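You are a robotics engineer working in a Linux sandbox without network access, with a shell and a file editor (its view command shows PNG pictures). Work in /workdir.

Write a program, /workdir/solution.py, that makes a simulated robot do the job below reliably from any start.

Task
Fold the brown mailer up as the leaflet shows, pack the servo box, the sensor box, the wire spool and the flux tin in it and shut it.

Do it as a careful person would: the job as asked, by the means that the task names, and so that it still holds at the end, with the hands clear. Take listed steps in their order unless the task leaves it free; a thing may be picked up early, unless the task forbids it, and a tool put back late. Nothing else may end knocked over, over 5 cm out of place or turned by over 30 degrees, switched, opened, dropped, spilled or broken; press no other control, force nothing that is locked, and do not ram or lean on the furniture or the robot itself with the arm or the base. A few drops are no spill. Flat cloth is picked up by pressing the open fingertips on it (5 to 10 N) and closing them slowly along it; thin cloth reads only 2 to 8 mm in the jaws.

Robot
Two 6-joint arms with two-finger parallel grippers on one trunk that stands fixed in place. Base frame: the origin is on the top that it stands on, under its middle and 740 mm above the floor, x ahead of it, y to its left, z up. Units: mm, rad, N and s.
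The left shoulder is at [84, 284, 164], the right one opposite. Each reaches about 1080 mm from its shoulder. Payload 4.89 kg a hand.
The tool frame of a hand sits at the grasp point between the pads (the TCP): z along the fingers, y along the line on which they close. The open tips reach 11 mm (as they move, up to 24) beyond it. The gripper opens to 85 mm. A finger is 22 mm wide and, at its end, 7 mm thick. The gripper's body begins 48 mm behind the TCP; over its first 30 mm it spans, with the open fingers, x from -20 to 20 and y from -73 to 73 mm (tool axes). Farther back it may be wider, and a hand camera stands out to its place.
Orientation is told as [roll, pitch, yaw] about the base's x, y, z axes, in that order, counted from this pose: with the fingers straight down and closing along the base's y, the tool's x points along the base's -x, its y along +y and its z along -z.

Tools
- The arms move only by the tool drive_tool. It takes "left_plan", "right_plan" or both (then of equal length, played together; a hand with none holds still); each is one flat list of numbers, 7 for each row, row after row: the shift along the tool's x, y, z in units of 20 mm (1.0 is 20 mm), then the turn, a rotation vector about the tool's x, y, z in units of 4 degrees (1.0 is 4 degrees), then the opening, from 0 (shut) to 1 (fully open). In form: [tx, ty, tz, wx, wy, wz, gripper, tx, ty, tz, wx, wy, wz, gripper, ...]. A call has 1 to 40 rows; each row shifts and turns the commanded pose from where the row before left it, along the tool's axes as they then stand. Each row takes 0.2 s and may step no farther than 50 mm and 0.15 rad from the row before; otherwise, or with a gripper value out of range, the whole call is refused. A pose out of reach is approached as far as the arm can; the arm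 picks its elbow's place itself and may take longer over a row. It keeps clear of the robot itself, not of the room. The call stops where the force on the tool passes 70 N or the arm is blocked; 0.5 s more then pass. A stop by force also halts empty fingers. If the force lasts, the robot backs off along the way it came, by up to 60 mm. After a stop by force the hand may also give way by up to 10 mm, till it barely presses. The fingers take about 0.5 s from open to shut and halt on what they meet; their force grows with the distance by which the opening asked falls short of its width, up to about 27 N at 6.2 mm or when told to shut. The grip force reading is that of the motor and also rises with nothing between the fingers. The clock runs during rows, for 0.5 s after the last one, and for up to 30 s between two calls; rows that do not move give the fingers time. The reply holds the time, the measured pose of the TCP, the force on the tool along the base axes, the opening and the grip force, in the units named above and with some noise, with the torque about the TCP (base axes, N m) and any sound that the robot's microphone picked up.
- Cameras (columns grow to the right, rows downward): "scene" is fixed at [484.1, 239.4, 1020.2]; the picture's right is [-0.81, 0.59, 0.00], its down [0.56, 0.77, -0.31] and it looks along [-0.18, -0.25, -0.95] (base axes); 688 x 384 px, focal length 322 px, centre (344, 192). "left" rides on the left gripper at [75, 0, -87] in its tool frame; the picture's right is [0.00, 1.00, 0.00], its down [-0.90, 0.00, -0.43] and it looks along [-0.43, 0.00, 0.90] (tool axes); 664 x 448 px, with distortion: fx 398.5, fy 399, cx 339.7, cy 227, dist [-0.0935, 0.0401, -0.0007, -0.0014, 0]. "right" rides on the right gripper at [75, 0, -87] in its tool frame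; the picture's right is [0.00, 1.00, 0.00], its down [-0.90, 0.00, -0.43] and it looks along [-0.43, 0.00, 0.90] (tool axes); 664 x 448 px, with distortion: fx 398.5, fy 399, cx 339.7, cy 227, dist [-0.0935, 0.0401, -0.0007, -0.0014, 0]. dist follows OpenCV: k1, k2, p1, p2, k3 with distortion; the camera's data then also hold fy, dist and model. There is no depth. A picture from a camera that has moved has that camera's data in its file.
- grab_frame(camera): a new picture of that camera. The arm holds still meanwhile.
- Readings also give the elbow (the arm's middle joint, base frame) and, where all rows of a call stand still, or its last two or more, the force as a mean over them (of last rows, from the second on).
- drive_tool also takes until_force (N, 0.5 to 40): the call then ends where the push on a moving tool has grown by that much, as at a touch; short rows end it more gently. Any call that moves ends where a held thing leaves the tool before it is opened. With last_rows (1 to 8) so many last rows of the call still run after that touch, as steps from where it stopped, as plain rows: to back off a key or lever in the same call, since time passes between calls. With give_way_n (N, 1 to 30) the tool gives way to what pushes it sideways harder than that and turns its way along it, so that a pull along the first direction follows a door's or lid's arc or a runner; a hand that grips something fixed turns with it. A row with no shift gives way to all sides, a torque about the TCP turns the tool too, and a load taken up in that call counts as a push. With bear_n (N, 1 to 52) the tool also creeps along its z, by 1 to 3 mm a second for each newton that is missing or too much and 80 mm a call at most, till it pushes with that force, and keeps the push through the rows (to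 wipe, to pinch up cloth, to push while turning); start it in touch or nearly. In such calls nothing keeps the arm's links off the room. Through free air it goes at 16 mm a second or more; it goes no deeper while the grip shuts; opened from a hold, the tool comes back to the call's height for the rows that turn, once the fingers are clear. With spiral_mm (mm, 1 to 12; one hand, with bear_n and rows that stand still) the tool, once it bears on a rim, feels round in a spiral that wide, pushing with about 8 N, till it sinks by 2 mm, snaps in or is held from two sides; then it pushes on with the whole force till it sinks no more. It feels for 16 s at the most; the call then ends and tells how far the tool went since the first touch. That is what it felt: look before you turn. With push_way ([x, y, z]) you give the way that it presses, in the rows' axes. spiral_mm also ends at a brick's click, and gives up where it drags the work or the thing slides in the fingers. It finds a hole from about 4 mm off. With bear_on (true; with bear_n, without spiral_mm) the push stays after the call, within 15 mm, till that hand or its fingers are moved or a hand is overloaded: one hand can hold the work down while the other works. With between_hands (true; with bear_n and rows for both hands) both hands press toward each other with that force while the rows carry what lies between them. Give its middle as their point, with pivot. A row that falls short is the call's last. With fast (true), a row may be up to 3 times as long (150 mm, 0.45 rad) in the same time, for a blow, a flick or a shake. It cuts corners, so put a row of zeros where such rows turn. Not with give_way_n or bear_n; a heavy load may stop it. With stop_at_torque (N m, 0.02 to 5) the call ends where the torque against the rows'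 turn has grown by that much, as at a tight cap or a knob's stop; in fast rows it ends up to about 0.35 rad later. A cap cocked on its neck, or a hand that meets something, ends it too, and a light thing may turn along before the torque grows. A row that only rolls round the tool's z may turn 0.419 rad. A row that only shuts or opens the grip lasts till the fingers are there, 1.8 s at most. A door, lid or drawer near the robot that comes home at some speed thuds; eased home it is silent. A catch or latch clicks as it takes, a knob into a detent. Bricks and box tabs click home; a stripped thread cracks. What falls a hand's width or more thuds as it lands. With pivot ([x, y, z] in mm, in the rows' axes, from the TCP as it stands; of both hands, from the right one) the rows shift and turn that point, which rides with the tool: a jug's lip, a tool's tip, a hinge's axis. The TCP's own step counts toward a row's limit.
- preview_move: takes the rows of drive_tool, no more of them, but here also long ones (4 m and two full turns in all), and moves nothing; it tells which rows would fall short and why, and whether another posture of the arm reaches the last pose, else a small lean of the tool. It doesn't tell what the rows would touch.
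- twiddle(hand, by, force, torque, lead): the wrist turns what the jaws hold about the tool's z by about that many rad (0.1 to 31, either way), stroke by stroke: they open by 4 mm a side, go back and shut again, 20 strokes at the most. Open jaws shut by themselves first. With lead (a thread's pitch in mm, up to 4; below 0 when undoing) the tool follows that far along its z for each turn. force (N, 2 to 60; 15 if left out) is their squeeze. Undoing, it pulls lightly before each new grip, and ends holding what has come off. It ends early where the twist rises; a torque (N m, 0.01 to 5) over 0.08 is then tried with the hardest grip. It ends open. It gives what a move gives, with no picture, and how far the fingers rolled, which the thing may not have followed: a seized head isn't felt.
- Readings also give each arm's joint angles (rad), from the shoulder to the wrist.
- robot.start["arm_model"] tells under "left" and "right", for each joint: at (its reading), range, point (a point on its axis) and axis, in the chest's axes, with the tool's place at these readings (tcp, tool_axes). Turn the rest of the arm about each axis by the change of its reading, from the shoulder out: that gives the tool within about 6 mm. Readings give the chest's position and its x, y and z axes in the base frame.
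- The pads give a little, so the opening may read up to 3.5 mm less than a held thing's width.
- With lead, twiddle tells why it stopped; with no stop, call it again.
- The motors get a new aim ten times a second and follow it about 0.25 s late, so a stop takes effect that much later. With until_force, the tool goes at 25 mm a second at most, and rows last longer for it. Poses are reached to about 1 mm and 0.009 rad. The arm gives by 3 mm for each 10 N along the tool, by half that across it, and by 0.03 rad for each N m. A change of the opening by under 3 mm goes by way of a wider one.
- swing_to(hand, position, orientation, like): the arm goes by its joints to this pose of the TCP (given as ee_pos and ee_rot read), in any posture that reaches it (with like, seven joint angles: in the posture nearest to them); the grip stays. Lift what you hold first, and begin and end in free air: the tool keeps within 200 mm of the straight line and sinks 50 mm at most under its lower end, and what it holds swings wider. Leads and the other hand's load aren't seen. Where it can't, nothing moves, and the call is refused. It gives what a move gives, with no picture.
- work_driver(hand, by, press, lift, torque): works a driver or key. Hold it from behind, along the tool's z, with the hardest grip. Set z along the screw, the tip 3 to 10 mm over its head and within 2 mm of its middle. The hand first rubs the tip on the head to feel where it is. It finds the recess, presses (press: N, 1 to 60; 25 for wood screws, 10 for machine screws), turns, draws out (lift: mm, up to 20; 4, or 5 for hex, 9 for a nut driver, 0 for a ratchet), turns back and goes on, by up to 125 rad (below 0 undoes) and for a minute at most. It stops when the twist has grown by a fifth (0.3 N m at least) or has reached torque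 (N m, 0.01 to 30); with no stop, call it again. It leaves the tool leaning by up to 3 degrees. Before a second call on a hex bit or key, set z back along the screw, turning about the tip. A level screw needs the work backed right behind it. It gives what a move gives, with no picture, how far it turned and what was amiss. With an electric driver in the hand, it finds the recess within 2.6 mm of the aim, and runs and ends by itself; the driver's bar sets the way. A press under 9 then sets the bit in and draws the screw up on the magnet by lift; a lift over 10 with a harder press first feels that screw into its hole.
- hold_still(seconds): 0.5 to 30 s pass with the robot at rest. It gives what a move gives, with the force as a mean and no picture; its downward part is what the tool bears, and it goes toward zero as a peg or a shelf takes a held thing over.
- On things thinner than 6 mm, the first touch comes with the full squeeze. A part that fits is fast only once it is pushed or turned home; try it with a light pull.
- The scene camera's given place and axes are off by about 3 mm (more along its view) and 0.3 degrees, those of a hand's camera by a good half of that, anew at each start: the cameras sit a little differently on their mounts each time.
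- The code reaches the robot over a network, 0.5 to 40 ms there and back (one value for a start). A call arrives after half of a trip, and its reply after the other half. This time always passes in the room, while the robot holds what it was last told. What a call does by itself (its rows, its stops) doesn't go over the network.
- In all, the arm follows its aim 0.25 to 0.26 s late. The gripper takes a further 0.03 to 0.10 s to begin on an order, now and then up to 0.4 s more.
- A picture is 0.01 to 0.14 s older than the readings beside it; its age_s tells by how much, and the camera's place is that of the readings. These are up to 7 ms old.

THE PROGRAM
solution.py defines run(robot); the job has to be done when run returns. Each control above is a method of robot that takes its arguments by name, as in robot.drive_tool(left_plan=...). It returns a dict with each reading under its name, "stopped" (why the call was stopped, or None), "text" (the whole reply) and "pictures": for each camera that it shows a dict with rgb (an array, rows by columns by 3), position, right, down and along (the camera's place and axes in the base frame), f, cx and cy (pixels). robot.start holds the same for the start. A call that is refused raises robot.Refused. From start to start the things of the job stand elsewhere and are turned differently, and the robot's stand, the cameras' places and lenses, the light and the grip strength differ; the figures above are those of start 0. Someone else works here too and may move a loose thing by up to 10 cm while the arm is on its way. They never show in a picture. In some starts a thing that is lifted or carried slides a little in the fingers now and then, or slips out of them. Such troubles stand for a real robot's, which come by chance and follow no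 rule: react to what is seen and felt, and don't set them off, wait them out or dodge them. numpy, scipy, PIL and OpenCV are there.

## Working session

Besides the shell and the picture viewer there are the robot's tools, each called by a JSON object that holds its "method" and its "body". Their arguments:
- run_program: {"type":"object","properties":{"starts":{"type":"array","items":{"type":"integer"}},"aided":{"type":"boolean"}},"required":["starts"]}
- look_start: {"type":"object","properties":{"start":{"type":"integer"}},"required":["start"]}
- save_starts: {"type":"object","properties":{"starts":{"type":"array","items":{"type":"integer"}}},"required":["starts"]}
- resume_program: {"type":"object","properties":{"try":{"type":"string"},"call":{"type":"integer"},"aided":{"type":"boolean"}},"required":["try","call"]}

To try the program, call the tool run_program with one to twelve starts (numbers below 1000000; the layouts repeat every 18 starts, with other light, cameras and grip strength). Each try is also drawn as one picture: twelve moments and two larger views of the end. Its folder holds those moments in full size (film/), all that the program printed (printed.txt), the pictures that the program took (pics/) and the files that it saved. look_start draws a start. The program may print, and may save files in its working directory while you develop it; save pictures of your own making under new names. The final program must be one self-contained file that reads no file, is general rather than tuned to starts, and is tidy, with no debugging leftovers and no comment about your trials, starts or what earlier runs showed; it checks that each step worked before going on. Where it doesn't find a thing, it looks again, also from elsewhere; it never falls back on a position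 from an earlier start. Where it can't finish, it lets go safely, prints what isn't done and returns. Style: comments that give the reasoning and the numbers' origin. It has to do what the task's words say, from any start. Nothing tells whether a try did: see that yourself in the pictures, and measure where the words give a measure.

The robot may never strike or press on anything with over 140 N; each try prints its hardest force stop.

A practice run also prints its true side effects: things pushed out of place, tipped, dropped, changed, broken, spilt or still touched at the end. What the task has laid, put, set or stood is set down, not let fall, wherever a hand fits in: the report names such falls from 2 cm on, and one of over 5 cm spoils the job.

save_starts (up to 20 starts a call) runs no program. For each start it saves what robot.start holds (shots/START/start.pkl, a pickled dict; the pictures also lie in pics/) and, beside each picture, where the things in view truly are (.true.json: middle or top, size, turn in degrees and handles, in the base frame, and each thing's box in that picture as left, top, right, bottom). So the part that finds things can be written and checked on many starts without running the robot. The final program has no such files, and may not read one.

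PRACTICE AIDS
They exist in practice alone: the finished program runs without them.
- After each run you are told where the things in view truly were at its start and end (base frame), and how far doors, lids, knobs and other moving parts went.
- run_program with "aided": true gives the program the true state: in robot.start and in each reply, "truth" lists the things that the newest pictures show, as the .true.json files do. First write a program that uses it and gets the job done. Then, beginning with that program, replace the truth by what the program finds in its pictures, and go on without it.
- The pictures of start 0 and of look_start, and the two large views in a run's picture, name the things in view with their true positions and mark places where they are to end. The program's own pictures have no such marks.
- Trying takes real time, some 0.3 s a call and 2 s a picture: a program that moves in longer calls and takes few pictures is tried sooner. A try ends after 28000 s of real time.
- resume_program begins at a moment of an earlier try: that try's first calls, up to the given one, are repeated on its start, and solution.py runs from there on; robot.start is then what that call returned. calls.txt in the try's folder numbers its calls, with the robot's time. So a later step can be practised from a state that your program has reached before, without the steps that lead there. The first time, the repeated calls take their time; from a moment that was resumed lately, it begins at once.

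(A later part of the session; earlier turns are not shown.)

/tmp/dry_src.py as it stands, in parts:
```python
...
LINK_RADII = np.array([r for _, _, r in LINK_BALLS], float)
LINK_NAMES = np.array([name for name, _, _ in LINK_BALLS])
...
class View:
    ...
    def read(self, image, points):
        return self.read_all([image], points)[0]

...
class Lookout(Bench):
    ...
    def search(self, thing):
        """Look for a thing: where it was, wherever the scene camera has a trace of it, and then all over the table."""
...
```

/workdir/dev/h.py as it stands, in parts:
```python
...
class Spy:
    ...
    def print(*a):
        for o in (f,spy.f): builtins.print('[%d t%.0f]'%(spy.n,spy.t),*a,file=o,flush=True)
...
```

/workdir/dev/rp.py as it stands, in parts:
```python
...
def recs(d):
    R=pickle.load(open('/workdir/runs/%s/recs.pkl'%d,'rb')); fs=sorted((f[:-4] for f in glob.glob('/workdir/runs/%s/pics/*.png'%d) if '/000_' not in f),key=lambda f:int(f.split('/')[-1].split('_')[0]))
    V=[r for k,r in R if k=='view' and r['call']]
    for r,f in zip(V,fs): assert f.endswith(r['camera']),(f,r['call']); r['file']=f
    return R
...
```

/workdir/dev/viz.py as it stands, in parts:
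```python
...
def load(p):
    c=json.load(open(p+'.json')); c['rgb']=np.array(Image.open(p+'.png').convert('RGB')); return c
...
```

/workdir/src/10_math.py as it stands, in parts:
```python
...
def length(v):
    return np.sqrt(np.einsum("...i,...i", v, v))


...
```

```bash
cd /workdir; cat > /tmp/g.py <<'E'
exec(open('/workdir/dev/rp.py').read())
V=[r for k,r in recs('048_start41') if k=='view']
for r in V[-3:]:
    B=r['balls'].astype(float); Rr=r['radii']; n=len(B)//2
    names=['g%d'%i for i in range(n-len(LINK_RADII))]+list(LINK_NAMES)
    G=length(B[:n,None]-B[None,n:])-Rr[:n,None]-Rr[None,n:]
    print(r['call'],[(names[i],i,names[j],j,round(G[i,j])) for i,j in zip(*np.unravel_index(np.argsort(G,axis=None)[:6],G.shape))])
print(n,len(LINK_RADII))
import pickle
print(json.dumps(pickle.load(open('shots/0/start.pkl','rb'))['arm_model']['right'])[:1500])
E
python3 /tmp/g.py; ls runs/046_start*/; python3 -c "
import pickle,re,collections
c=collections.Counter()
for s in (26,37):
    for d in pickle.load(open('/workdir/runs/046_start%d/probe.pkl'%s,'rb')):
        m=re.search(r'\(row \d+: ([^;]*);',d['text']); c[m and m[1]]+=1
print(c)"
```

```text
602 [('g14', np.int64(14), np.str_('wrist1'), np.int64(54), 155), ('g12', np.int64(12), np.str_('wrist1'), np.int64(54), 157), ('g16', np.int64(16), np.str_('wrist1'), np.int64(54), 159), ('g6', np.int64(6), np.str_('wrist1'), np.int64(54), 159), ('g2', np.int64(2), np.str_('wrist1'), np.int64(54), 161), ('g10', np.int64(10), np.str_('wrist1'), np.int64(54), 162)]
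615 [(np.str_('upper'), np.int64(42), np.str_('flange'), np.int64(60), 85), (np.str_('upper'), np.int64(43), np.str_('flange'), np.int64(60), 86), (np.str_('upper'), np.int64(42), np.str_('wrist2'), np.int64(59), 86), (np.str_('elbow'), np.int64(44), np.str_('flange'), np.int64(60), 87), (np.str_('upper'), np.int64(43), np.str_('wrist2'), np.int64(59), 89), (np.str_('elbow'), np.int64(44), np.str_('wrist2'), np.int64(59), 93)]
617 [(np.str_('upper'), np.int64(42), 'g19', np.int64(19), 42), (np.str_('elbow'), np.int64(44), np.str_('flange'), np.int64(61), 45), (np.str_('upper'), np.int64(43), 'g28', np.int64(28), 46), (np.str_('upper'), np.int64(43), np.str_('flange'), np.int64(61), 48), (np.str_('elbow'), np.int64(44), 'g28', np.int64(28), 48), (np.str_('upper'), np.int64(43), 'g19', np.int64(19), 49)]
62 29
{"at": [0.59882, 0.24522, 0.0, 1.43728, 1.68302, 1.5708, 0.599], "range": [[-2.96706, 2.96706], [-1.65806, 1.95477], [0.0, 0.0], [0.03491, 2.86234], [-1.15192, 4.76475], [-2.96706, 2.96706], [-3.05433, 3.05433]], "point": [[60.0, -420.0, 0.0], [-17.8, -306.0, 0.0], [-17.8, -306.0, 0.0], [141.3, -356.1, 412.3], [463.1, -136.5, 368.6], [391.5, -31.6, 368.6], [474.1, 24.8, 268.7]], "axis": [[0.0, 0.0, 1.0], [-0.5637, 0.826, 0.0], [0.0, 0.0, 0.0], [-0.5637, 0.826, 0.0], [0.5637, -0.826, 0.0], [-0.826, -0.5637, -0.0004], [0.0004, 0.0003, -1.0]], "slides": [false, false, false, false, false, false, false], "tcp": [474.2, 24.9, 126.6], "tool_axes": [[-1.0, 0.0001, -0.0004], [0.0001, 1.0, 0.0003], [0.0004, 0.0003, -1.0]]}
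runs/046_start26/:
film
film.png
log.txt
pics
printed.txt
recs.pkl
rows.txt
solution.py

runs/046_start37/:
calls.txt
film
film.png
log.txt
pics
printed.txt
probe.pkl
recs.pkl
rows.txt
solution.pyTraceback (most recent call last):
  File "<string>", line 5, in <module>
    for d in pickle.load(open('/workdir/runs/046_start%d/probe.pkl'%s,'rb')):
                         ~~~~^^^^^^^^^^^^^^^^^^^^^^^^^^^^^^^^^^^^^^^^^^^^^^
FileNotFoundError: [Errno 2] No such file or directory: '/workdir/runs/046_start26/probe.pkl'
```

```bash
cd /workdir/runs; p(){ sed -n "/ #$2 /,/ #$3 /p" 048_start$1/rows.txt | cut -c1-250 | grep -v judge; echo; }; p 47 131 143; p 47 178 189; p 47 442 458; p 51 541 556
```

```text
 #131 r t311 [-49.8   3.6  23.8] F [ 9.6  0.8 32.1] w56.8  H [-0.7  0.4  0.2] [0.8 0.7] 0   
 #132 l t317 [ -51.6 -130.9   91.8] F [-0.2  0.2 -0.4] w0.0  H [ 8.2  0.3 32.1] [-0.2  0.7] 0   
[133 t317]     glance m1.00 s0.00 moved [-0.1  0.  -0.1] err [ 0.1 -0.8 -0.1]  
[134 t317]   prepared left [ -50.1 -105.9   69.3] [-20.8  -0.  -97.8] hold (array([-49.5,   2.6,  25.2]), array([-22.4, -12.9, -96.6])) cpu 32 real 712 mem 247
[134 t317] start the front wall
 #135 l t319 [ -50.7 -132.4   30.9] F [ 0.6 -0.  -0.1] w0.0  H [ 8.4  0.7 32.1] [-0.1  0.8] 0   
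 #136 l t321 [ -50.8 -132.1   24.2] F [-0.8 -0.4  3.7] w0.0  H [ 6.8 -0.2 32.2] [-0.1  0.8] 0   
 #137 l t322 [ -50.5 -126.3   23.9] F [-0.9 -1.9  3.7] w0.0  H [ 7.5  0.1 31.4] [-0.1  0.8] 0   
 #138 l t324 [ -50.2 -124.9   24.1] F [ 2.3 -4.6  3.5] w0.0  H [ 7.7  0.3 31.6] [-0.1  0.8] 0   
 #139 l t325 [ -50.3 -124.7   24.1] F [ 1.9 -8.3  3.9] w0.0  H [ 8.6  1.2 31.4] [-0.1  0.8] 0   
 #140 l t326 [ -50.5 -124.1   24.2] F [ -1.8 -13.7   5.5] w0.0  H [ 7.   0.3 31.1] [-0.1  0.8] 0   
 #141 l t327 [ -50.8 -123.4   24.6] F [0.3 0.1 0.8] w0.0 lid=-22 H [0.6 0.6 5.9] [-0.   2.8] 0  stopped in row 2 (right hand): the force on the tool passed its limit at 70 N (the readings are from after the 
[141 t327] (the left arm was stopped: stopped in row 2 (right hand): the force on the tool passed its limit at 70 N (the readings are from after the stop); the commanded pose is now the measured one)
 #142 l t328 [ -48.1 -123.9   42. ] F [ 0.4 -0.   0.6] w0.0  H [ 0.2 -0.   4.9] [-0.   2.8] 0   
 #143 l t330 [ -34.2 -122.2  112.5] F [-0.4  0.9 -0.4] w0.0  H [-0.4  1.1  5.5] [-0.   2.8] 0   

 #178 l t393 [ -55.5 -125.9   23.9] F [-0.7 -1.8  4.6] w0.0  H [ 4.3 -0.5 31.9] [-1.7  4.4] -1   
 #179 l t394 [ -55.1 -123.3   23.8] F [-1.  -1.2  4.7] w0.0  H [ 3.7  0.6 31.3] [-1.7  4.4] -1   
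 #180 l t396 [ -55.2 -121.6   24. ] F [-2.3 -2.1  8.5] w0.0  H [ 2.9  0.9 30.9] [-1.7  4.4] -1   
 #181 l t397 [ -54.7 -119.7   23.8] F [-1.1 -4.4  5.4] w0.0  H [ 3.3 -0.1 31.4] [-1.7  4.4] -1   
 #182 l t398 [ -54.7 -119.5   23.8] F [ -1.7 -11.4   6.2] w0.0  H [ 2.6 -0.  31.4] [-1.7  4.4] -1   
 #183 l t400 [ -54.8 -119.4   23.8] F [  1.2 -12.3   5.2] w0.0  H [ 3.   0.3 31.7] [-1.7  4.4] -1   
 #184 l t401 [ -55.3 -118.8   24.1] F [  0.5 -12.9   2.3] w0.0 o-=0 H [ 2.7  1.6 31.1] [-2.6  5.5] -1   
 #185 l t402 [ -55.4 -118.7   24.1] F [  0.3 -12.5   2.2] w0.0  H [ 2.4  1.7 31.3] [-2.6  5.5] -1   
 #186 l t403 [ -55.5 -118.5   24.1] F [  0.7 -15.7   5.6] w0.0  H [ 3.7  1.5 29.9] [-2.6  5.5] -1   
 #187 l t404 [ -55.6 -117.3   24. ] F [-0.2 -0.1  0.1] w0.0  H [0.2 0.2 0.5] [-1.6  7.4] -2  stopped in row 3 (right hand): the force on the tool passed its limit at 70 N (the readings are from after the 
[187 t404] (the left arm was stopped: stopped in row 3 (right hand): the force on the tool passed its limit at 70 N (the readings are from after the stop); the commanded pose is now the measured one)
 #188 l t406 [ -55.5 -117.5   41.9] F [-0.1 -0.2  0.5] w0.0  H [ 1.1 -0.2  5. ] [-2.5  8.5] -2   
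 #189 l t407 [ -56.8 -116.1  113.3] F [-0.1  0.4 -0.3] w0.0  H [ 1.3 -0.2  4.9] [-2.5  8.5] -2   

 #442 l t954 [-28.5 -57.7  67. ] F [-0.6  0.3  0.1] w26.0  H [0.5 0.3 0.9] [0.5 1.9] -0   
 #443 l t955 [-28.1 -57.1  52.4] F [0.3 0.1 0.1] w26.0  H [-0.4 -0.5  0.7] [0.5 1.9] -0   
 #444 l t957 [-28.  -57.   52.6] F [-0.1  0.1  1. ] w2.9 front=89 t-=93 i-=85 H [ 0.4  0.4 -1.2] [ 0.8 -0.3] -0   
 #445 l t963 [136.1 178.2  53.4] F [ 0.4 -1.  -0.4] w2.9  H [0.5 0.1 0.4] [123.6 116.2] -165   
 #446 l t964 [136.3 178.5  52.4] F [0.5 0.2 1.2] w2.9  H [ 0.3 -0.1  0.3] [123.6 116.2] -165   
 #447 l t966 [-27.9 -54.2  52.4] F [-0.1  0.1  0.2] w26.1  H [-0.2 -0.8  0. ] [0.5 2.7] -0   
 #448 l t967 [-27.7 -55.4  65.7] F [ 0.1  0.1 -1. ] w26.1  H [-0.5  0.3  0.4] [0.5 2.7] -0   
 #449 l t968 [-28.7 -55.3 149.7] F [-0.3  0.1 -0.4] w26.1  H [0.3 0.2 0.2] [0.5 2.7] -0   
 #450 l t970 [  72.  -151.3  234.8] F [-0.1  0.5  0.1] w26.1 o+=0 H [0.7 0.4 0.3] [0.5 2.7] -0   
 #451 r t972 [ -45.7 -215.2  249.6] F [-0.9  1.5  3.8] w56.1  H [0.3 0.2 0. ] [0.5 2.7] -0  stopped in row 6 (right hand): the force on the tool passed its limit at 70 N (the readings are from after the 
[451 t972] (the right arm was stopped: stopped in row 6 (right hand): the force on the tool passed its limit at 70 N (the readings are from after the stop); the commanded pose is now the measured one)
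 #452 l t975 [ 13.3  14.5 334.8] F [-0.   0.5  0.1] w26.1  H [-0.7  0.9  5.1] [0.5 2.7] -0   
[453 t975]     look err [-1.3 -1.2 -0.1]  
 #454 l t978 [ 38.  108.5 457.4] F [ 0.  -0.4 -0.3] w26.1  H [-1.1  0.8  4.9] [1.3 1.2] 0   
 #455 r t980 [ -50.4 -134.2  247.5] F [-0.2  2.3  8.5] w75.7  H [-0.7 -0.  -0.3] [ 0.8 76.2] 4  stopped in row 4 (right hand): the force on the tool passed its limit at 82 N (the readings are from after the 
[455 t980] (the right arm was stopped: stopped in row 4 (right hand): the force on the tool passed its limit at 82 N (the readings are from after the stop); the commanded pose is now the measured one)
 #456 r t984 [-25.8 -90.3 306.8] F [0.1 0.1 0. ] w35.8  H [-0.4  0.4 -0.3] [ 0.  84.4] 1   
[458 t984]     look err [-1.3  0.   0.1]  
 #459 r t989 [-91.5 -11.4 146.4] F [-0.   0.  -0.3] w35.8  H [-0.2 -0.3 -0.3] [ 1.3 -0. ] -0   
[460 t989]     glance m0.95 s0.02 moved [-1.2 -0.6 -0.1] err [-2.3  1.  -0.1]  
 #462 r t991 [-91.8  10.5  63.8] F [-0.3  0.4  0.1] w35.8  H [-0.4 -0.8 -0.1] [ 2.3 -1. ] 0   
 #463 r t992 [-92.3  13.9  50.7] F [ 0.3  0.3 -0.3] w35.8  H [-0.  -0.9 -0.1] [ 2.3 -1. ] 0   
 #464 r t994 [-92.4  13.8  50.7] F [ 0.  -0.   0.2] w9.7 i-=86 H [-0.5  0.5 -0.5] [-2.8 -1.6] 0   
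 #465 l t997 [266.1 -17.9  93.7] F [ 0.4  0.1 -0.4] w0.0  H [-0.2 -0.2  0.9] [-2.8 -1.6] 0   
[466 t997]     glance m0.98 s0.00 moved [ 1.  -0.3 -0.3] err [ 2.9  0.5 -0.4]  
[467 t997]   prepared left [221.5  -5.   43. ] [-48.9  20.8 -84.7] hold (array([-89.8,  13.8,  51. ]), array([  0. ,  25.9, -96.6])) cpu 73 real 2431 mem 247
[467 t997] raise the right side
 #468 l t1000 [236.3  -3.5  42.8] F [-0.1  0.3 -0.3] w0.0  H [0.1 0.1 0.2] [-2.9 -0.5] 0   
 #469 r t1002 [-99.1  14.4  50.9] F [-0.5 -0.9  3.3] w9.7  H [-0.4  0.1  0. ] [-3.8 -0.8] 0 7  
 #470 l t1003 [221.   -4.4  42.6] F [ 0.2  0.4 -0.2] w0.0 o+=1 H [-0.9 -1.3  3.2] [-3.8 -0.8] 0 7  
 #471 r t1004 [-92.4  14.5  50.7] F [-0.5 -0.4 -0.9] w9.7 o+=12 t+=6 i+=5 H [ 0.1  0.6 -0.2] [-1.9 -0.2] 0   
 #472 l t1011 [ 96.3  -3.4 131.5] F [ 0.7 -0.4 -0.2] w0.0 o+=88 H [-1.2  0.2  0.1] [-1.9 -0.2] 0   
 #473 l t1015 [ 96.2  -3.4 131.6] F [0.8 0.  0.2] w0.0 o+=88 t+=6 H [-0.9  0.3  0.3] [-1.9 -0.2] 0   
 #474 l t1018 [185.8  -5.  102.6] F [-0.6 -0.8  0.6] w0.0 o+=47 t+=1 i+=1 H [-1.2  0.3  0.1] [-1.9 -0.2] 0   
 #475 l t1019 [185.9 -20.5 171.1] F [-0.4  0.2  0. ] w0.0  H [0.8 0.3 0.5] [-1.9 -0.2] 0   
 #476 l t1028 [146.4 -16.  311.7] F [-0.1 -0.1  0.1] w0.0 be+=87 H [ 0.3 -0.8  0.2] [-1.9 -0.2] 0   
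[477 t1028]     look err [-0.3 -1.1 -0.1] o+=49(+0) 
 #478 l t1034 [246.1 -26.2 136.3] F [-0.1 -0.3 -0.1] w55.8  H [-0.2 -0.1  0. ] [0.3 1.1] 0   
[479 t1034]     glance m0.66 s0.00 moved [-0.6  0.5  0.2] err [-0.  -0.4  0.2]  
[480 t1034]   prepared left [207.   -7.2  83.1] [-34.2  32.1 -88.3] hold (array([-89.8,  13.8,  51. ]), array([  0. ,  25.9, -96.6])) cpu 74 real 2535 mem 247
[480 t1034] roll the right side in
 #481 l t1037 [226.3  -7.3  83. ] F [0.7 0.  0.1] w55.8  H [-0.3  0.3  0.3] [0.  0.4] -0   
 #482 l t1046 [89.6 -1.  37.6] F [-1.1 -0.1  2. ] w56.0 be+=89 o+=90 t+=99 i+=51 H [ 0.5 -1.   0.3] [0.  0.4] -0   
 #483 l t1049 [89.6 -0.9 37.6] F [-1.  -0.1  1.2] w56.0  H [1.  0.2 0. ] [0.  0.4] -0   
 #484 l t1051 [78.2 -0.4 37.6] F [-0.4 -0.8  0.8] w34.3 fe+=89 be+=89 o+=88 t+=97 i+=54 H [ 1.1 -0.4  0.1] [-0.3  1.3] -0   
 #485 l t1052 [81.1 -0.1 37.4] F [ 1.4 -0.3  0.8] w27.1 fe+=89 be+=89 i+=61 H [-1.3  1.3  0.7] [-0.3  1.3] -0   
 #486 l t1054 [84.  -1.  38.1] F [-1.1  0.2  3.4] w23.0 be+=89 t+=89 i+=74 H [ 0.6 -2.2 -0.1] [0.  0.4] -0   
 #487 l t1055 [86.4 -0.7 39.3] F [0.8 0.7 4.2] w16.6 t+=74 i+=96 H [-1.3 -1.2  2. ] [-0.3  1.3] -0   
 #488 l t1056 [89.9 -1.1 39.5] F [-1.8 -0.2  6.6] w9.0 be+=89 o+=90 t+=69 i+=110 H [-0.3  0.7 -0.2] [0.  0.4] -0   
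 #489 l t1062 [89.9 -1.1 39.5] F [-1.9 -0.2  6.7] w9.0  H [-0.5  0.3  1.2] [0.  0.4] -0   
 #490 l t1063 [90.  -1.  39.4] F [-1.6 -0.4  6.4] w9.0  H [1.1 0.2 0.3] [0.  0.4] -0   
 #491 l t1065 [89.8 -1.5 37.5] F [ 4.5  3.3 23.4] w9.8 t+=80 i+=100 H [ 0.5 -0.4 -0.4] [0.  0.4] -0   ['heard: click, click']
 #492 l t1067 [89.8 -1.5 37.6] F [-0.2 -0.2  0.7] w9.3  H [0.2 0.7 0. ] [0.  0.4] -0   
 #493 l t1068 [89.7 -1.5 37.5] F [-0.3 -0.2  0. ] w11.0 i+=98 H [-0.2  0.6  0.3] [0.  0.4] -0   
 #494 l t1069 [89.7 -1.5 37.5] F [-0.3 -0.1  0. ] w33.5  H [ 0.3 -0.3  0.1] [0.  0.4] -0   
 #495 l t1071 [86.  -3.7 98.7] F [ 0.   0.  -0.2] w33.5  H [-0.2  0.7 -0.7] [0.  0.4] -0   
 #496 l t1072 [85.1 -0.7 89.1] F [-0.4 -0.1 -0.1] w0.2  H [ 0.3 -0.   0.1] [0.  0.4] -0   
 #497 l t1074 [83.8 -1.5 85.4] F [-2.4  0.5  5.3] w0.2 t+=94 i+=85 H [ 0.6 -1.2  0.3] [0.  0.4] -0  stopped in row 7 (left hand): the force on the tool changed by as much as was asked; the commanded pose now li 
 #498 l t1077 [83.9 -1.5 85.4] F [-2.3  0.2  5.1] w0.2  H [ 2.1 -0.6  1.2] [0.  0.4] -0   
 #499 l t1078 [89.4 -3.5 98.8] F [-0.1  0.6  0. ] w0.2  H [-0.9 -0.2  0.4] [0.  0.4] -0   
 #500 l t1079 [ 89.3 -11.3 118.2] F [ 1.1 -0.5 -0.1] w0.2  H [-0.1  0.2  0. ] [0.  0.4] -0   
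 #501 r t1080 [-90.   15.9  50.8] F [-0.1  0.2  0.2] w36.4 t-=92 H [ 0.2 -0.   0.3] [0.  0.4] -0   
 #502 r t1081 [-89.5  12.3  64.2] F [-1.1 -0.1 -0.6] w36.4  H [-0.5 -0.2 -0.6] [0.  0.4] -0   
 #503 r t1083 [-89.7  -9.8 147.6] F [-0.5 -0.3  0.5] w36.4  H [ 0.5  0.6 -0.4] [0.  0.4] -0   
 #504 l t1085 [ 24.5  97.5 275. ] F [0.3 0.6 0.3] w0.2  H [-0.1 -0.3 -0.7] [0.  0.4] -0   
[505 t1085]     look err [ 0.5  0.9 -0. ] back=88(-0) o+=90(+0) t+=90(+0) i+=90(+0) 
[505 t1085] pack the servo box
 #506 l t1087 [ 38.5 144.7 381.2] F [-0.1 -0.8 -0.7] w0.2  H [ 0.1 -0.4  0.4] [-0.5 -0.9] 0   
 #507 r t1092 [-272.1 -187.9  133.7] F [-0.6  0.1 -0.3] w72.2  H [ 1.   0.8 -0.5] [-0.5 -0.9] 0   
[508 t1092]     things 508 right serv [-0.2  1.8 -0.2  0. ]
 #509 r t1093 [-272.  -188.1   68.7] F [-0.3 -0.2  0.3] w72.2  H [ 0.1 -0.4 -0.2] [-0.5 -0.9] 0   
 #510 r t1095 [-271.1 -188.2   32.5] F [ 0.2 -0.2 -0.2] w72.2  H [-0.1 -0.6  0.4] [-0.5 -0.9] 0   
 #511 r t1097 [-271.9 -188.6   32.6] F [0.1 0.  0.2] w51.3  H [-0.  -0.2 -0.2] [-0.5 -0.9] 0   
 #512 r t1098 [-272.2 -187.9   42.2] F [-0.6  0.   0.1] w51.3  H [ 0.6 -0.1  0. ] [-0.5 -0.9] 0   
 #513 r t1099 [-270.7 -187.6  104.2] F [-0.6 -0.5 -0.2] w51.3  H [ 0.3 -0.1  0.3] [-0.5 -0.9] 0   
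 #514 r t1102 [ -0.2 -18.9 137.8] F [ 0.4  0.4 -0. ] w51.3  H [ 0.  -0.4  0.1] [-0.5 -0.9] 0   
[515 t1102]     glance m0.90 s0.00 moved [-0.3  0.1 -0. ] err [ 0.5  1.3 -0.1]  
[515 t1102]     slide_in -1.0 [-2.  -0.2 15.8]
 #516 r t1103 [ -0.4 -18.3  98.2] F [ 0.2  0.1 -0.3] w51.3  H [-0.2  0.6  0. ] [-0.5 -1.3] 0   
 #517 r t1106 [  0.5 -17.1  35.4] F [-0.5 -0.3 -1.1] w51.3  H [ 0.3 -0.4  0. ] [-0.5 -1.3] 0   
 #518 r t1108 [  0.  -17.2  27.8] F [ 0.7 -0.5 -0.4] w51.3 t+=93 H [ 0.1  0.3 -0.8] [-0.5 -1.3] 0  stopped in row 6 (right hand): the force on the tool changed by as much as was asked; the commanded pose now l 
 #519 l t1109 [ 38.  141.7 381.2] F [-0.7  0.1  0.1] w0.2  H [-0.4 -0.9 -0.1] [-0.5 -1.3] 0   
 #520 r t1110 [  0.  -17.2  27.8] F [-0.   0.2  0. ] w59.1  H [ 0.5 -1.1  0.7] [-0.5 -1.3] 0   
 #521 r t1111 [ -0.9 -17.1  37.7] F [-0.2  0.3  0. ] w59.1  H [-0.8  0.4 -0.1] [-0.5 -1.3] 0   
 #522 r t1113 [ -0.7 -17.  139.3] F [-0.3 -0.   0. ] w59.1  H [0.4 0.3 1.2] [-0.5 -1.3] 0   
[523 t1113]     things 523 right serv [-0.5  0.9  0.   0. ] in box at [  0.5 -17.7  12. ] 0
[523 t1113] pack the sensor box
 #524 r t1117 [-343.  -149.7  373.4] F [-0.6  0.5  0.1] w59.1  H [-0.6 -0.8  0.3] [-0.5 -1.3] 0   
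[525 t1117]     things 525 right sens [ 0.3  0.1 -0.4 -0.5] wire [0.3 1.7 0.  0. ] flux [-0.9  0.4  0.  -0.5]
 #526 r t1124 [-362.1  -42.8  430.2] F [-0.4 -0.6 -0.6] w59.1  H [0.3 0.2 1. ] [-0.5 -1.3] 0   
 #527 l t1128 [-341.8 -111.2  122.8] F [-0.2  0.2 -0.3] w70.1  H [-1.  -0.9 -0.2] [-0.5 -1.3] 0   
[528 t1128]     things 528 left sens [ 0.1  0.6 -0.1 -0.5]
 #529 l t1129 [-373.7 -109.3   66.6] F [-1.  -0.7  0. ] w70.1  H [ 0.4  0.6 -0.4] [-0.5 -1.3] 0   
 #530 l t1132 [-390.5 -107.8   36. ] F [ 0.2 -1.2 -0.2] w70.1  H [ 0.3 -0.4  0. ] [-0.5 -1.3] 0   
 #531 l t1133 [-390.5 -107.9   36.5] F [ 0.1 -0.1  0.6] w49.3  H [ 0.6 -0.  -1.1] [-0.5 -1.3] 0   
 #532 l t1134 [-390.2 -107.6   46. ] F [ 0.2  1.3 -0.3] w49.3  H [ 0.1  0.  -0.4] [-0.5 -1.3] 0   
 #533 l t1135 [-360.4 -108.2   97.2] F [0.  0.  0.2] w49.3  H [0.3 0.9 0.1] [-0.5 -1.3] 0   
 #534 l t1138 [-248.3 -143.2  112. ] F [ 0.2 -0.1 -0. ] w49.3  H [-0.8 -0.2  0.3] [-0.5 -1.3] 0   
 #535 l t1140 [-266.1 -176.9   64.5] F [-0.  -0.2  0.1] w49.3  H [-0.  -0.3  0.4] [-0.5 -1.3] 0   
 #536 l t1143 [-265.1 -176.3   36.4] F [0.2 0.9 0.2] w49.3  H [ 0.  -0.4  0.5] [-0.5 -1.3] 0  stopped in row 12 (left hand): the force on the tool changed by as much as was asked; the commanded pose now l 
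 #537 l t1144 [-265.1 -176.3   36.4] F [ 0.2 -0.1 -0.1] w70.1  H [-0.2  1.3  0.1] [-0.5 -1.3] 0   
 #538 l t1146 [-241.9 -133.3  123.6] F [ 0.   0.4 -0. ] w70.1  H [-0.   0.1  0.2] [-0.5 -1.3] 0   
[539 t1146]     things 539 left sens [-0.4  0.4 -0.2 -0.5]
[539 t1146]   brought out [ 195.9 -353.8  159.9] [ 302.6 -256.6  223.8] ('left', (-90, 30, 50), 70)
 #540 l t1149 [-266.8 -177.6  134.4] F [0.2 0.3 0.1] w70.1  H [-1.5 -0.1 -0.3] [-0.5 -1.3] 0   
[541 t1149]     things 541 left sens [-0.3 -0.2  1.  -0.5]
 #542 l t1150 [-267.2 -177.1   69.8] F [-0.3 -0.2 -0.2] w70.1  H [1.5 0.1 0.9] [-0.5 -1.3] 0   
 #543 l t1152 [-267.3 -178.1   35.5] F [-0.3  0.1 -0.5] w70.1  H [-0.8  0.2 -0.1] [-0.5 -1.3] 0   
 #544 l t1154 [-267.4 -178.2   35.6] F [ 0.2 -0.3  0.5] w49.4  H [-0.3 -0.4  0.6] [-0.5 -1.3] 0   
 #545 l t1155 [-267.4 -179.1   44.3] F [-0.6 -0.3  0.5] w49.4  H [-0.7  0.2  0.6] [-0.5 -1.3] 0   
 #546 l t1156 [-267.7 -179.7  105.1] F [ 0.3 -0.1  0.4] w49.4  H [-0.3  0.1  0.4] [-0.5 -1.3] 0   
 #547 l t1162 [  0.3  23.7 140. ] F [-0.  -0.1 -0.6] w49.4  H [0.  0.5 0. ] [-0.5 -1.3] 0   
[548 t1162]     glance m0.76 s0.00 moved [ 1.4 -0.5  0.2] err [ 0.5 -0.2  0.1]  
[548 t1162]     slide_in 1.5 [-0.6 -0.3 19. ]
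 #549 l t1163 [  0.1  25.8 101.1] F [-0.2 -0.1  0. ] w49.4  H [ 0.1 -0.2  0.1] [-0.5  0.2] -0   
 #550 l t1166 [-0.5 25.3 38.2] F [-0.1  0.1 -0.1] w49.4  H [-0.6 -0.1  0. ] [-0.5  0.2] -0   
 #551 l t1168 [-0.3 25.5 30.4] F [-0.1 -0.   2.2] w49.4  H [-0.4 -0.4  0. ] [-0.5  0.2] -0  stopped in row 5 (left hand): the force on the tool changed by as much as was asked; the commanded pose now li 
 #552 l t1169 [-0.3 25.5 30.3] F [-0.   0.1  0.1] w57.3  H [-0.4 -0.2 -0.5] [-0.5  0.2] -0   
 #553 l t1170 [-0.3 25.6 40.4] F [ 0.1  0.  -0.9] w57.3  H [ 0.7 -0.8 -1.2] [-0.5  0.2] -0   
< truncated lines 150-365 >
...  71.7] F [-0.5 -1.6 10.7] w47.1  H [-5.4 -1.7 30.7] [3.5 1.7] -0   
 #768 r t1587 [ -0.1 -52.7  74.8] F [-0.7 -0.3  0.5] w45.9 lid=91 tuck=87 w+=-25 H [-5.5 -1.5 31.2] [3.5 1.7] -0   
 #769 r t1588 [  0.4 -53.2 140.9] F [-0.7  0.  -0.1] w45.9 lid=90 tuck=89 w+=-23 H [-5.3 -0.6 31. ] [4.  2.6] -0   
 #770 l t1590 [-101.2   -0.4   74.8] F [-0.4 -0.5  2.5] w64.5  H [ 0.1 -0.2 -0.3] [4.4 3.4] -0  stopped in row 6 (left hand): the held thing left the tool; the commanded pose is now the measured one 
 #771 l t1590 [-102.2   -0.1   82.2] F [-0.1 -0.5  0.2] w64.5  H [-0.1 -0.5 -0.1] [4.4 3.4] -0   
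 #772 l t1592 [-136.3   -1.4  166.5] F [-0.5 -0.1  0.4] w64.5  H [ 0.5  0.9 -0.8] [4.4 3.4] -0   
 #773 l t1594 [-113.1   -4.3  246.7] F [ 0.5 -0.3  0.6] w64.5  H [ 0.8  0.  -0.4] [4.4 3.4] -0   
 #775 l t1595 [-113.1   -4.3  246.7] F [-0.1 -0.2 -0.1] w64.5  H [-0.6  0.6 -0.4] [4.4 3.4] -0   
 #777 l t1596 [-113.1   -4.3  246.7] F [-0.2 -0.1  0.2] w64.5  H [-0.3  0.3  0.4] [4.4 3.4] -0   
[778 t1596]     might_be [ True  True False] calls 6
 #779 r t1600 [  0.5 -19.3 355.5] F [ 0.  -0.2  0.4] w45.9  H [ 0.9  0.6 -0.1] [4.4 3.4] -0   
[781 t1600]     look err [-1.8 -1.5 -0.1] lid=90(-45) tuck=89(-14) w+=-24(+141) BAD
 #782 l t1608 [-151.2    0.7  158.5] F [ 0.1  0.3 -0.3] w64.5  H [-0.4  0.8  0.2] [1.8 1.5] 0   
[783 t1608]     glance m0.93 s0.03 moved [ 0.4 -0.5  0. ] err [-1.2 -1.3 -0.1] lid=90(-45) tuck=89(-14) w+=-24(+141) BAD
 #785 l t1610 [-104.8    0.9   80.5] F [ 0.1 -0.4  0.7] w64.5  H [ 0.1 -0.  -0.5] [1.2 1.3] 0   
 #786 l t1611 [-105.5    0.6   73.4] F [-0.1  0.3  0.4] w64.5  H [ 1.2 -0.2 -0.7] [1.2 1.3] 0   
 #787 l t1613 [-105.6    0.7   73. ] F [-0.7 -0.6  5.5] w64.8  H [-0.4 -0.1  0.3] [1.2 1.3] 0   
 #788 l t1615 [-105.2    0.8   71.6] F [-2.4  0.5 16.6] w63.9  H [0.4 0.3 0.7] [2.1 0.9] 0   
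 #789 l t1617 [-104.2    0.9   70.3] F [-8.  -0.6 25. ] w67.6  H [-0.1  0.5  0.2] [2.1 0.9] 0   
 #790 l t1618 [-104.     0.5   70.1] F [-12.6  -1.3  32. ] w68.0 w+=-23 be-=91 H [-0.6 -0.7  0.4] [3.  0.4] 0   
 #791 r t1622 [ 25.4 -36.7 234.6] F [-0.3  0.3  0.1] w45.9 lid=89 tuck=89 H [-10.8  -1.   32.5] [3.  0.4] 0   
[792 t1622]     glance m0.63 s0.11 moved [ 0.  -2.3 -0. ] err [-1.  -1.5 -0.2] lid=89(-47) tuck=90(-14) w+=-23(+140) BAD
[793 t1622]   prepared right [ 25.  -24.1 148.7] [   0.    0. -100.] hold (array([-106.8,    0. ,   73.5]), array([ 50. ,  -0. , -86.6])) cpu 117 real 3832 mem 247
[793 t1622] tuck the lid in
 #794 r t1625 [ 25.1 -34.6 174.2] F [ 0.  -1.  -0.8] w45.9  H [-9.6 -1.3 31.5] [1.  1.5] 0   
 #795 r t1630 [ 25.7 -11.6 119.5] F [ 0.3 -0.5 -0.7] w45.9 i+=84 H [-8.9 -1.3 31.1] [1.  1.5] 0   
 #796 r t1631 [ 25.7 -11.7 119.6] F [ 0.1  0.4 -0.2] w45.9  H [-8.8  0.  31.9] [2.3 1.9] 0   
 #797 r t1633 [ 24.2 -26.1  98.9] F [0.7 0.4 1.2] w45.9  H [-7.7 -1.3 32. ] [2.3 1.9] 0   
 #798 r t1635 [ 25.4 -48.6 107. ] F [-0.3 -0.8 -0.9] w45.9  H [-7.8 -0.9 31.4] [2.3 1.9] 0   
 #799 r t1639 [ 25.2 -56.2  73.4] F [-0.1 -0.4  1.9] w45.9 lid=92 tuck=86 w+=-25 H [-7.8 -0.6 32.1] [2.3 1.9] 0   
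 #800 r t1640 [ 25.4 -55.8  72.1] F [ 2.1 -2.   5.6] w46.3 lid=92 tuck=86 H [-7.3 -0.2 32.1] [2.3 1.9] 0   
 #801 r t1641 [ 25.4 -55.4  71.7] F [ 1.5 -1.8  8.6] w46.7 w+=-26 o+=89 H [-6.7 -0.7 32.1] [2.3 1.9] 0   
 #802 r t1642 [ 25.4 -55.6  71.7] F [ 0.4 -1.5 11.7] w46.9 o+=89 H [-7.6 -0.4 31.4] [2.3 1.9] 0   
 #803 r t1655 [ 25.8 -55.6  71.7] F [ 0.3 -1.8 11.9] w46.9  H [-6.9 -0.7 30. ] [2.3 1.9] 0   
 #804 r t1657 [ 24.7 -54.6  74.6] F [ 0.3 -0.8  0. ] w45.9 lid=91 tuck=87 w+=-25 H [-6.5 -0.6 30.6] [2.3 1.9] 0   
 #805 r t1658 [ 25.1 -55.  139.3] F [-1.1  0.2  0.8] w45.9 lid=90 tuck=88 w+=-23 H [-5.5  0.2 30.9] [2.3 1.9] 0   
 #806 l t1660 [-106.     0.9   72.1] F [0.5 0.2 0.1] w64.1 fe-=89 be-=89 H [ 0.1 -0.  -0.3] [ 4.5 -0.4] 0  stopped in row 6 (left hand): the held thing left the tool; the commanded pose is now the measured one 
 #807 l t1661 [-104.8    1.1   81.4] F [-0.6 -0.3 -0.6] w64.1  H [ 0.7  0.4 -0.6] [ 4.5 -0.4] 0   
 #808 l t1662 [-149.6   -1.1  158.4] F [ 0.3  0.1 -0.1] w64.1  H [-0.2  0.5 -0.5] [ 4.5 -0.4] 0   
 #809 l t1668 [-113.2   -4.6  247.1] F [-0.1  0.1 -0.1] w64.1  H [-0.2 -1.   0.6] [ 4.5 -0.4] 0   
 #811 l t1670 [-113.2   -4.6  247. ] F [ 0.   0.1 -0.1] w64.1  H [-0.4 -0.6 -0.3] [ 4.5 -0.4] 0   
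 #813 l t1671 [-113.2   -4.6  247. ] F [0.2 0.1 0. ] w64.1  H [-0.1  0.  -0.6] [ 4.5 -0.4] 0   
[814 t1671]     might_be [False  True False] calls 6
 #815 r t1675 [ -1.3 -20.8 355.1] F [ 0.2 -0.2  0.2] w45.9  H [ 0.1 -0.4  0. ] [ 4.5 -0.4] 0   
[817 t1675]     look err [-2.2 -1.   0.4] lid=90(-45) tuck=89(-11) w+=-24(+140) BAD
 #818 l t1678 [-139.1    1.5  166.5] F [-0.5  0.3 -0.3] w64.1  H [-0.6 -0.5  0.2] [2.2 1. ] -0   
[819 t1678]     glance m0.82 s0.07 moved [ 0.4 -0.6 -0. ] err [-1.5 -1.   0.4] lid=90(-45) tuck=89(-11) w+=-24(+140) BAD
 #821 l t1680 [-105.1    0.6   83.7] F [-0.1  0.  -0.2] w64.1  H [-0.2  0.3 -0.4] [1.5 1. ] -0   
 #822 l t1681 [-105.     0.5   75.9] F [-0.3 -0.2 -0.3] w64.1  H [0.3 0.9 0.4] [1.5 1. ] -0   
 #823 l t1683 [-104.3    0.3   74.8] F [-0.7 -0.1  3.5] w64.1  H [-0.6 -0.6  0.1] [1.5 1. ] -0   
 #824 l t1685 [-103.3    0.3   73.4] F [-6.9 -1.2 20.9] w65.9  H [-0.2  0.8  0.2] [1.5 1. ] -0   
 #825 l t1686 [-102.9   -0.1   73. ] F [-10.9  -1.6  26.6] w67.4  H [ 0.1  0.6 -0.7] [1.5 1. ] -0   
 #826 l t1688 [-102.5    0.3   72.7] F [-12.8  -0.8  32.2] w68.0 w+=-23 H [-0.2  0.9 -0.4] [1.5 1. ] -0   
 #827 r t1692 [  0.6 -36.5 232. ] F [ 0.3 -0.2 -0.3] w45.9  H [-10.8  -0.4  31.9] [1.5 1. ] -0   
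[828 t1692]     glance m0.95 s0.06 moved [-0.8 -0.1 -0.1] err [-1.7 -1.8  0.3] lid=90(-46) tuck=89(-10) w+=-23(+140) BAD
[829 t1692]   prepared right [ -0.  -23.5 146.2] [  -0.     0.2 -100. ] hold (array([-104.8,    0. ,   75.2]), array([ 37.5,  -0. , -92.7])) cpu 120 real 3975 mem 247
[829 t1692] tuck the lid in
 #830 r t1695 [  1.2 -37.8 171.9] F [-0.4 -0.6  0.1] w45.9 lid=89 tuck=89 fe-=91 be-=91 H [-10.2  -0.3  32.8] [1.7 1.8] -0   
 #831 r t1699 [  0.6 -10.  121.7] F [ 0.2  0.9 -1.1] w45.9  H [-9.2 -1.  30.9] [1.7 1.8] -0   
 #832 r t1700 [  0.5 -10.  121.6] F [-0.   0.2 -0.2] w45.9  H [-10.   -0.2  31.7] [1.7 1.8] -0   
 #833 r t1702 [  0.1 -25.3  99.1] F [0.5 0.2 0.7] w45.9  H [-9.1  0.  31. ] [1.7 1.8] -0   
 #834 r t1704 [  0.9 -48.6 107.1] F [0.  0.4 0.1] w45.9  H [-8.5 -0.9 31.4] [1.7 1.8] -0   
 #835 r t1708 [  0.5 -55.4  73.8] F [ 0.6 -0.2  1.6] w45.9 lid=91 tuck=87 w+=-25 H [-8.1 -1.  32.5] [1.7 1.8] -0   
 #836 r t1709 [  0.6 -55.3  72.3] F [ 0.4 -0.2  3.1] w46.3 lid=92 tuck=86 w+=-26 H [-6.5 -0.5 31.7] [1.7 1.8] -0   
 #837 r t1710 [  0.4 -55.6  71.7] F [-0.5 -1.9  9.1] w46.6 w+=-26 o+=89 H [-6.7 -1.1 31.6] [1.7 1.8] -0   
 #838 r t1712 [  0.5 -55.5  71.6] F [-0.5 -1.9  9.4] w46.6  H [-7.  -0.4 30.2] [1.7 1.8] -0   
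 #839 r t1713 [  0.7 -55.   71.4] F [-1.7 -1.9 12. ] w47.4  H [-5.6 -0.5 30.6] [1.7 1.8] -0   
 #840 r t1725 [  1.1 -54.9  71.3] F [-0.7 -1.9 11.6] w46.7 w+=-26 o+=89 H [-5.2 -0.4 30.7] [1.7 1.8] -0   
 #841 r t1727 [  0.7 -54.5  75. ] F [-0.3  0.1  1.3] w46.0 lid=91 tuck=87 w+=-25 H [-4.4 -1.5 32. ] [1.7 1.8] -0   
 #842 r t1728 [ -0.2 -55.7 142. ] F [ 0.5 -0.1  0.3] w46.0 front=89 lid=90 tuck=88 w+=-23 H [-4.3 -1.4 32.1] [1.7 1.8] -0   
 #843 l t1730 [-102.5    0.9   74.5] F [ 0.6  0.8 -0.4] w63.9 fe-=89 be-=89 H [0.1 0.2 0.7] [1.7 1.8] -0  stopped in row 6 (left hand): the held thing left the tool; the commanded pose is now the measured one 
 #844 l t1731 [-101.7    0.3   83.3] F [ 0.6 -0.4  0.5] w63.9  H [-0.8 -0.4  0.3] [1.7 1.8] -0   
 #845 l t1732 [-136.4   -0.1  168. ] F [-0.1 -0.5  0.4] w63.9  H [0.4 0.3 0.1] [1.7 1.8] -0   
 #846 l t1734 [-112.2   -3.   245.8] F [ 0.  -0.5  0.3] w63.9  H [ 0.6  0.9 -0.2] [1.7 1.8] -0   
 #848 l t1735 [-112.2   -3.   245.8] F [0.1 0.1 0.1] w63.9  H [ 0.8  0.  -0.1] [4.4 2.6] -0   
 #850 l t1737 [-112.2   -3.   245.8] F [0.1 0.1 0.2] w63.9  H [ 0.6 -0.8  0.1] [4.4 2.6] -0   
[851 t1737]     might_be [ True  True False] calls 6
 #852 r t1741 [ -0.5 -18.5 355.2] F [-0.2 -0.3  0.4] w46.0  H [-0.5  0.1 -0.7] [4.4 2.6] -0   
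[854 t1741]     look err [-1.9 -1.2  0.4] lid=90(-33) tuck=89(-8) w+=-24(+140) BAD
 #855 l t1748 [-151.7   14.9  159.2] F [ 0.1 -0.1 -0. ] w63.9  H [ 1.  -0.4 -0.2] [1.9 1.2] -0   
[856 t1748]     glance m0.91 s0.04 moved [ 0.4 -0.8  0. ] err [-1.  -1.3  0.4] lid=90(-33) tuck=89(-8) w+=-24(+140) BAD
 #858 l t1750 [-106.    16.6   82.6] F [ 0.5 -0.1  0.2] w63.9  H [0.4 0.1 0. ] [1.  1.3] -0   
 #859 l t1752 [-106.6   15.6   74.1] F [-0.  -0.  -0.1] w63.9  H [-0.4  0.3 -1.1] [1.  1.3] -0   
 #860 l t1753 [-106.7   15.6   72.6] F [-0.1 -0.   2.1] w64.2  H [-0.8  0.6 -1. ] [1.  1.3] -0   
 #861 l t1754 [-106.7   15.7   72.4] F [-1.   0.   6.1] w64.2  H [-0.4  0.2  0. ] [1.  1.3] -0   
 #862 l t1756 [-105.3   15.3   71.5] F [-7.7 -0.4 21.9] w65.9 w+=-23 H [-0.4 -0.1  1.1] [1.  1.3] -0   
 #863 l t1758 [-105.    15.7   70.8] F [-10.9  -1.5  28.5] w67.5 be-=91 H [0.2 0.2 0.8] [1.9 0.8] -0   
 #864 l t1759 [-104.5   15.3   70.6] F [-12.6  -1.1  32.2] w68.4  H [-0.  -0.1 -0.4] [1.9 0.8] -0   
 #865 r t1763 [  0.2 -68.1 205.9] F [-0.  -0.1 -0.4] w46.0  H [-10.2  -0.4  32.1] [1.9 0.8] -0   
[866 t1763]     glance m0.94 s0.02 moved [ 0.5  0.4 -0.2] err [-2.  -0.2  0.2] lid=90(-33) tuck=89(-9) w+=-23(+140) BAD
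[867 t1763]   prepared right [ -0.  -37.5 126.4] [ -0.   20.2 -97.9] hold (array([-106.8,   15. ,   73.5]), array([ 50. ,  -0. , -86.6])) cpu 122 real 4117 mem 247
[867 t1763] tuck the lid in
 #868 r t1766 [  0.8 -56.8 147.1] F [ 0.6 -0.4  0.1] w46.0 lid=89 fe-=91 H [-10.6  -0.8  32.6] [2.5 1. ] -0   
 #869 r t1770 [ -0.1 -10.4 121.8] F [ 0.4 -0.5  0.4] w46.0 tuck=89 H [-8.8 -1.  32. ] [3.3 0.6] -0   
 #870 r t1770 [ -0.1 -10.5 122.2] F [ 0.  -0.1  0.1] w46.0  H [-8.9 -0.8 32.5] [3.3 0.6] -0   
 #871 r t1773 [ -0.6 -24.5  99.1] F [0.8 0.6 0.8] w46.0  H [-7.8 -0.2 32.7] [3.3 0.6] -0   
 #872 r t1775 [  0.7 -46.6 107.1] F [ 1.1 -0.  -0.4] w46.0  H [-7.8 -0.6 32.6] [3.3 0.6] -0   
 #873 r t1779 [  0.2 -54.8  74.2] F [ 0.3 -0.3  2.7] w46.0 lid=91 tuck=87 w+=-25 H [-7.4 -1.4 32.5] [3.3 0.6] -0   
 #874 r t1780 [  0.2 -55.1  71.8] F [ 0.1 -1.3  6.4] w46.3 lid=92 tuck=86 w+=-26 o+=89 H [-7.3 -1.  31.3] [3.3 0.6] -0   
 #875 r t1781 [  0.3 -54.6  71.6] F [-0.9 -1.7  8.7] w46.5 w+=-26 H [-7.  -1.1 31.4] [3.3 0.6] -0   
 #876 r t1782 [  0.6 -53.9  71.8] F [-2.5 -1.9 10.4] w47.3  H [-6.5 -0.3 31.7] [3.3 0.6] -0   
 #877 r t1795 [  1.1 -53.9  71.8] F [-1.1 -1.8 10.3] w46.7  H [-6.1 -0.4 30.8] [4.7 1. ] -0   
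 #878 r t1797 [ -0.1 -53.4  76.5] F [ 0.4 -0.  -0.1] w46.2 lid=90 tuck=88 w+=-23 o+=89 H [-5.2 -0.8 31.4] [4.7 1. ] -0   
 #879 r t1798 [ -0.1 -54.7 140.9] F [-0.1 -0.3 -0.3] w46.2  H [-5.5 -0.2 31.5] [4.7 1. ] -0   
 #880 l t1800 [-103.1   14.5   73.4] F [-0.1 -0.5  0.3] w64.8 fe-=89 be-=89 i-=88 H [ 0.2 -0.5 -0.8] [6.5 2.3] -1  stopped in row 6 (left hand): the held thing left the tool; the commanded pose is now the measured one 
 #881 l t1800 [-103.    14.5   82.6] F [ 0.4 -0.5  0. ] w64.8  H [0.1 0.8 0. ] [6.5 2.3] -1   
 #882 l t1802 [-147.6   15.4  160.1] F [0.1 0.5 0.4] w64.8  H [ 0.3  0.3 -0.6] [6.5 2.3] -1   
 #883 l t1808 [-112.    -3.5  246.9] F [-0.4  0.  -0.1] w64.8  H [0.4 0.1 0.1] [6.5 2.3] -1   
 #885 l t1810 [-112.    -3.5  246.8] F [-0.3  0.3  0.2] w64.8  H [ 0.3  0.1 -0.2] [6.5 2.3] -1   
 #887 l t1811 [-112.    -3.5  246.8] F [ 0.1 -0.  -0.2] w64.8  H [ 0.3 -0.6  0.8] [6.5 2.3] -1   
[888 t1811]     might_be [ True  True False] calls 6
 #889 l t1815 [-120.7   -0.2  327.8] F [-0.4 -0.1 -0.2] w64.8  H [-0.3  0.6 -0.7] [6.5 2.3] -1   
 #891 l t1817 [-86.6  -2.2 271.9] F [ 0.   0.4 -0.3] w64.8  H [ 0.1  0.6 -0.6] [ 2.3 -1.3] -1   
[892 t1817]     look err [-2.3  1.9  0.9] lid=90(-66) tuck=89(+21) w+=-24(+140) BAD
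[892 t1817] Not finished: 5 tries to tuck the lid in failed.
[892 t1817] Not packed: nothing
[892 t1817] The mailer is not known to be shut.
 #893 r t1819 [ -3.9 -64.5 157.5] F [ 0.1  0.3 -0.7] w46.2  H [ 0.1  1.  -1.1] [ 2.3 -1.9] -1   
 #894 r t1820 [ -4.4 -85.7 226.4] F [-0.2 -0.2  0.2] w46.2  H [ 0.4 -0.   0.4] [ 2.3 -1.9] -1   
[894 t1820] END cpu 124 real 4234 9464 2

 #541 l t1169 [-90.2 -62.7 134.7] F [-1.  -0.1  0.5] w36.3  H [-0.4 -0.2  0.3] [ 0.6 -0.3] 0   
 #542 r t1172 [ 84.1  83.1 265.5] F [-0.1  0.3  0.7] w0.2 tuck=24 H [-0.7 -0.   0.3] [ 0.6 -0.3] 0   
[543 t1172]     look err [ 0.6  1.6 -0.7] back=87(+0) o+=90(+0) t+=90(+0) i+=90(+0) 
[543 t1172] pack the servo box
[543 t1172]   slide right clamp [-250.9  -14.7 -155.7] [ 281.1 -154.7 -110.7] 21
 #544 l t1176 [ -90.3 -177.4  149.8] F [-0.7 -0.7  0.7] w36.3  H [-0.5 -0.6  0.3] [-0.6 -1.6] 1   
 #545 r t1178 [ 89.1 -32.2 146.9] F [-0.1 -0.5  0. ] w36.1  H [-0.6 -0.5 -0.4] [-0.6 -1.6] 1   
[546 t1178]     glance m0.99 s0.00 moved [-1.4 -0.4  0.1] err [ 2.   1.4 -0.6]  
 #548 r t1180 [89.1 -9.3 64.7] F [-1.1 -0.   0.9] w36.1  H [ 0.5 -1.   0.4] [-2.  -1.4] 1   
 #549 r t1181 [89.5 -5.5 50.7] F [-0.4 -0.1 -0.1] w36.1  H [-0.1  1.6 -0.7] [-2.  -1.4] 1   
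 #550 r t1183 [89.5 -5.5 50.6] F [ 0.1 -0.   0.1] w9.4  H [0.5 0.8 0. ] [-0.7 -0.9] 1   
 #551 r t1192 [-222.6  330.8   51.4] F [-0.4  0.6  0.2] w9.4  H [-0.8 -0.4  0.3] [-303.6  290.1] 30   
[551 t1192] (the right arm fell short)
 #552 r t1193 [-222.7  330.9   51.2] F [0. 0. 0.] w36.7 t+=92 H [-0.4 -0.5 -0.7] [-303.6  290.1] 30   
 #553 r t1195 [-223.2  327.1   65.1] F [ 0.5 -0.4  0.1] w36.7  H [ 0.6  1.1 -0.6] [-303.6  290.1] 30   
 #554 r t1196 [-223.3  304.5  147.6] F [ 0.3  1.2 -0.1] w36.7  H [-1.   0.8  0.5] [-303.6  290.1] 30   
 #555 r t1201 [-25.6 142.6 314.3] F [ 0.3 -0.  -0.1] w36.7  H [-0.4  1.1 -0.9] [-303.6  290.1] 30   
 #558 r t1210 [-113.4  -18.4  314.5] F [ 0.6  0.6 -0.4] w36.7  H [ 0.1 -0.5  0.5] [-702.   -17.5] 39   
 #561 r t1224 [-45.2 111.8 323.3] F [-0.  -0.1 -0.2] w36.7  H [-0.1 -0.5  0.3] [-748.5  153.3] 51   
[563 t1224]     look err [ -51.4 -267.6  -11.6]  BAD
 #564 l t1242 [  1.6 637.1 310.2] F [0.6 0.3 0.2] w36.3  H [ 0.2 -0.4 -0.5] [ -3.5 272.5] 12   
[565 t1242]     things 565 left serv [ 0.1 -0.5 -0.2  0. ] sens MISSED wire [ 0.8 -0.7  0.   0. ] flux [ 0.7  0.3  0.  -0.5]
[565 t1242]   slide left clamp [ -42.3   44.9 -137.6] [ 237.7 -123.1  147.4] 12
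 #566 l t1250 [-89.8  -0.4 152.4] F [ 0.  -0.2 -0.6] w36.3  H [-0.2  0.7  0.6] [ -3.5 272.5] 12   
[567 t1250]     glance m0.05 s0.83 moved [0. 0. 0.] err [ -51.4 -267.6  -11.6]  BAD
[567 t1250] (the mailer does not look as it did)
 #568 l t1253 [-109.8  -24.4  314.3] F [ 0.2 -0.6  0.5] w36.3  H [ 0.2 -0.2  0.2] [ -3.5 272.5] 12   
 #571 l t1255 [-110.5  -24.   314.3] F [ 0.4 -0.1 -0.1] w36.3  H [ 0.6 -0.7 -0.5] [ -3.  272.2] 12   
 #574 l t1258 [-110.9  -24.1  314.3] F [0.1 0.  0.1] w36.3  H [-0.4  0.5  0.4] [ -3.2 272. ] 12   
[576 t1258]     LOOK FAILED the mailer cannot be made out
[576 t1258] Not finished: the mailer cannot be made out.
[576 t1258] Not packed: servo box, sensor box, wire spool, flux tin
[576 t1258] The mailer is not known to be shut.
[576 t1258] END cpu 125 real 3108 9427 2
```

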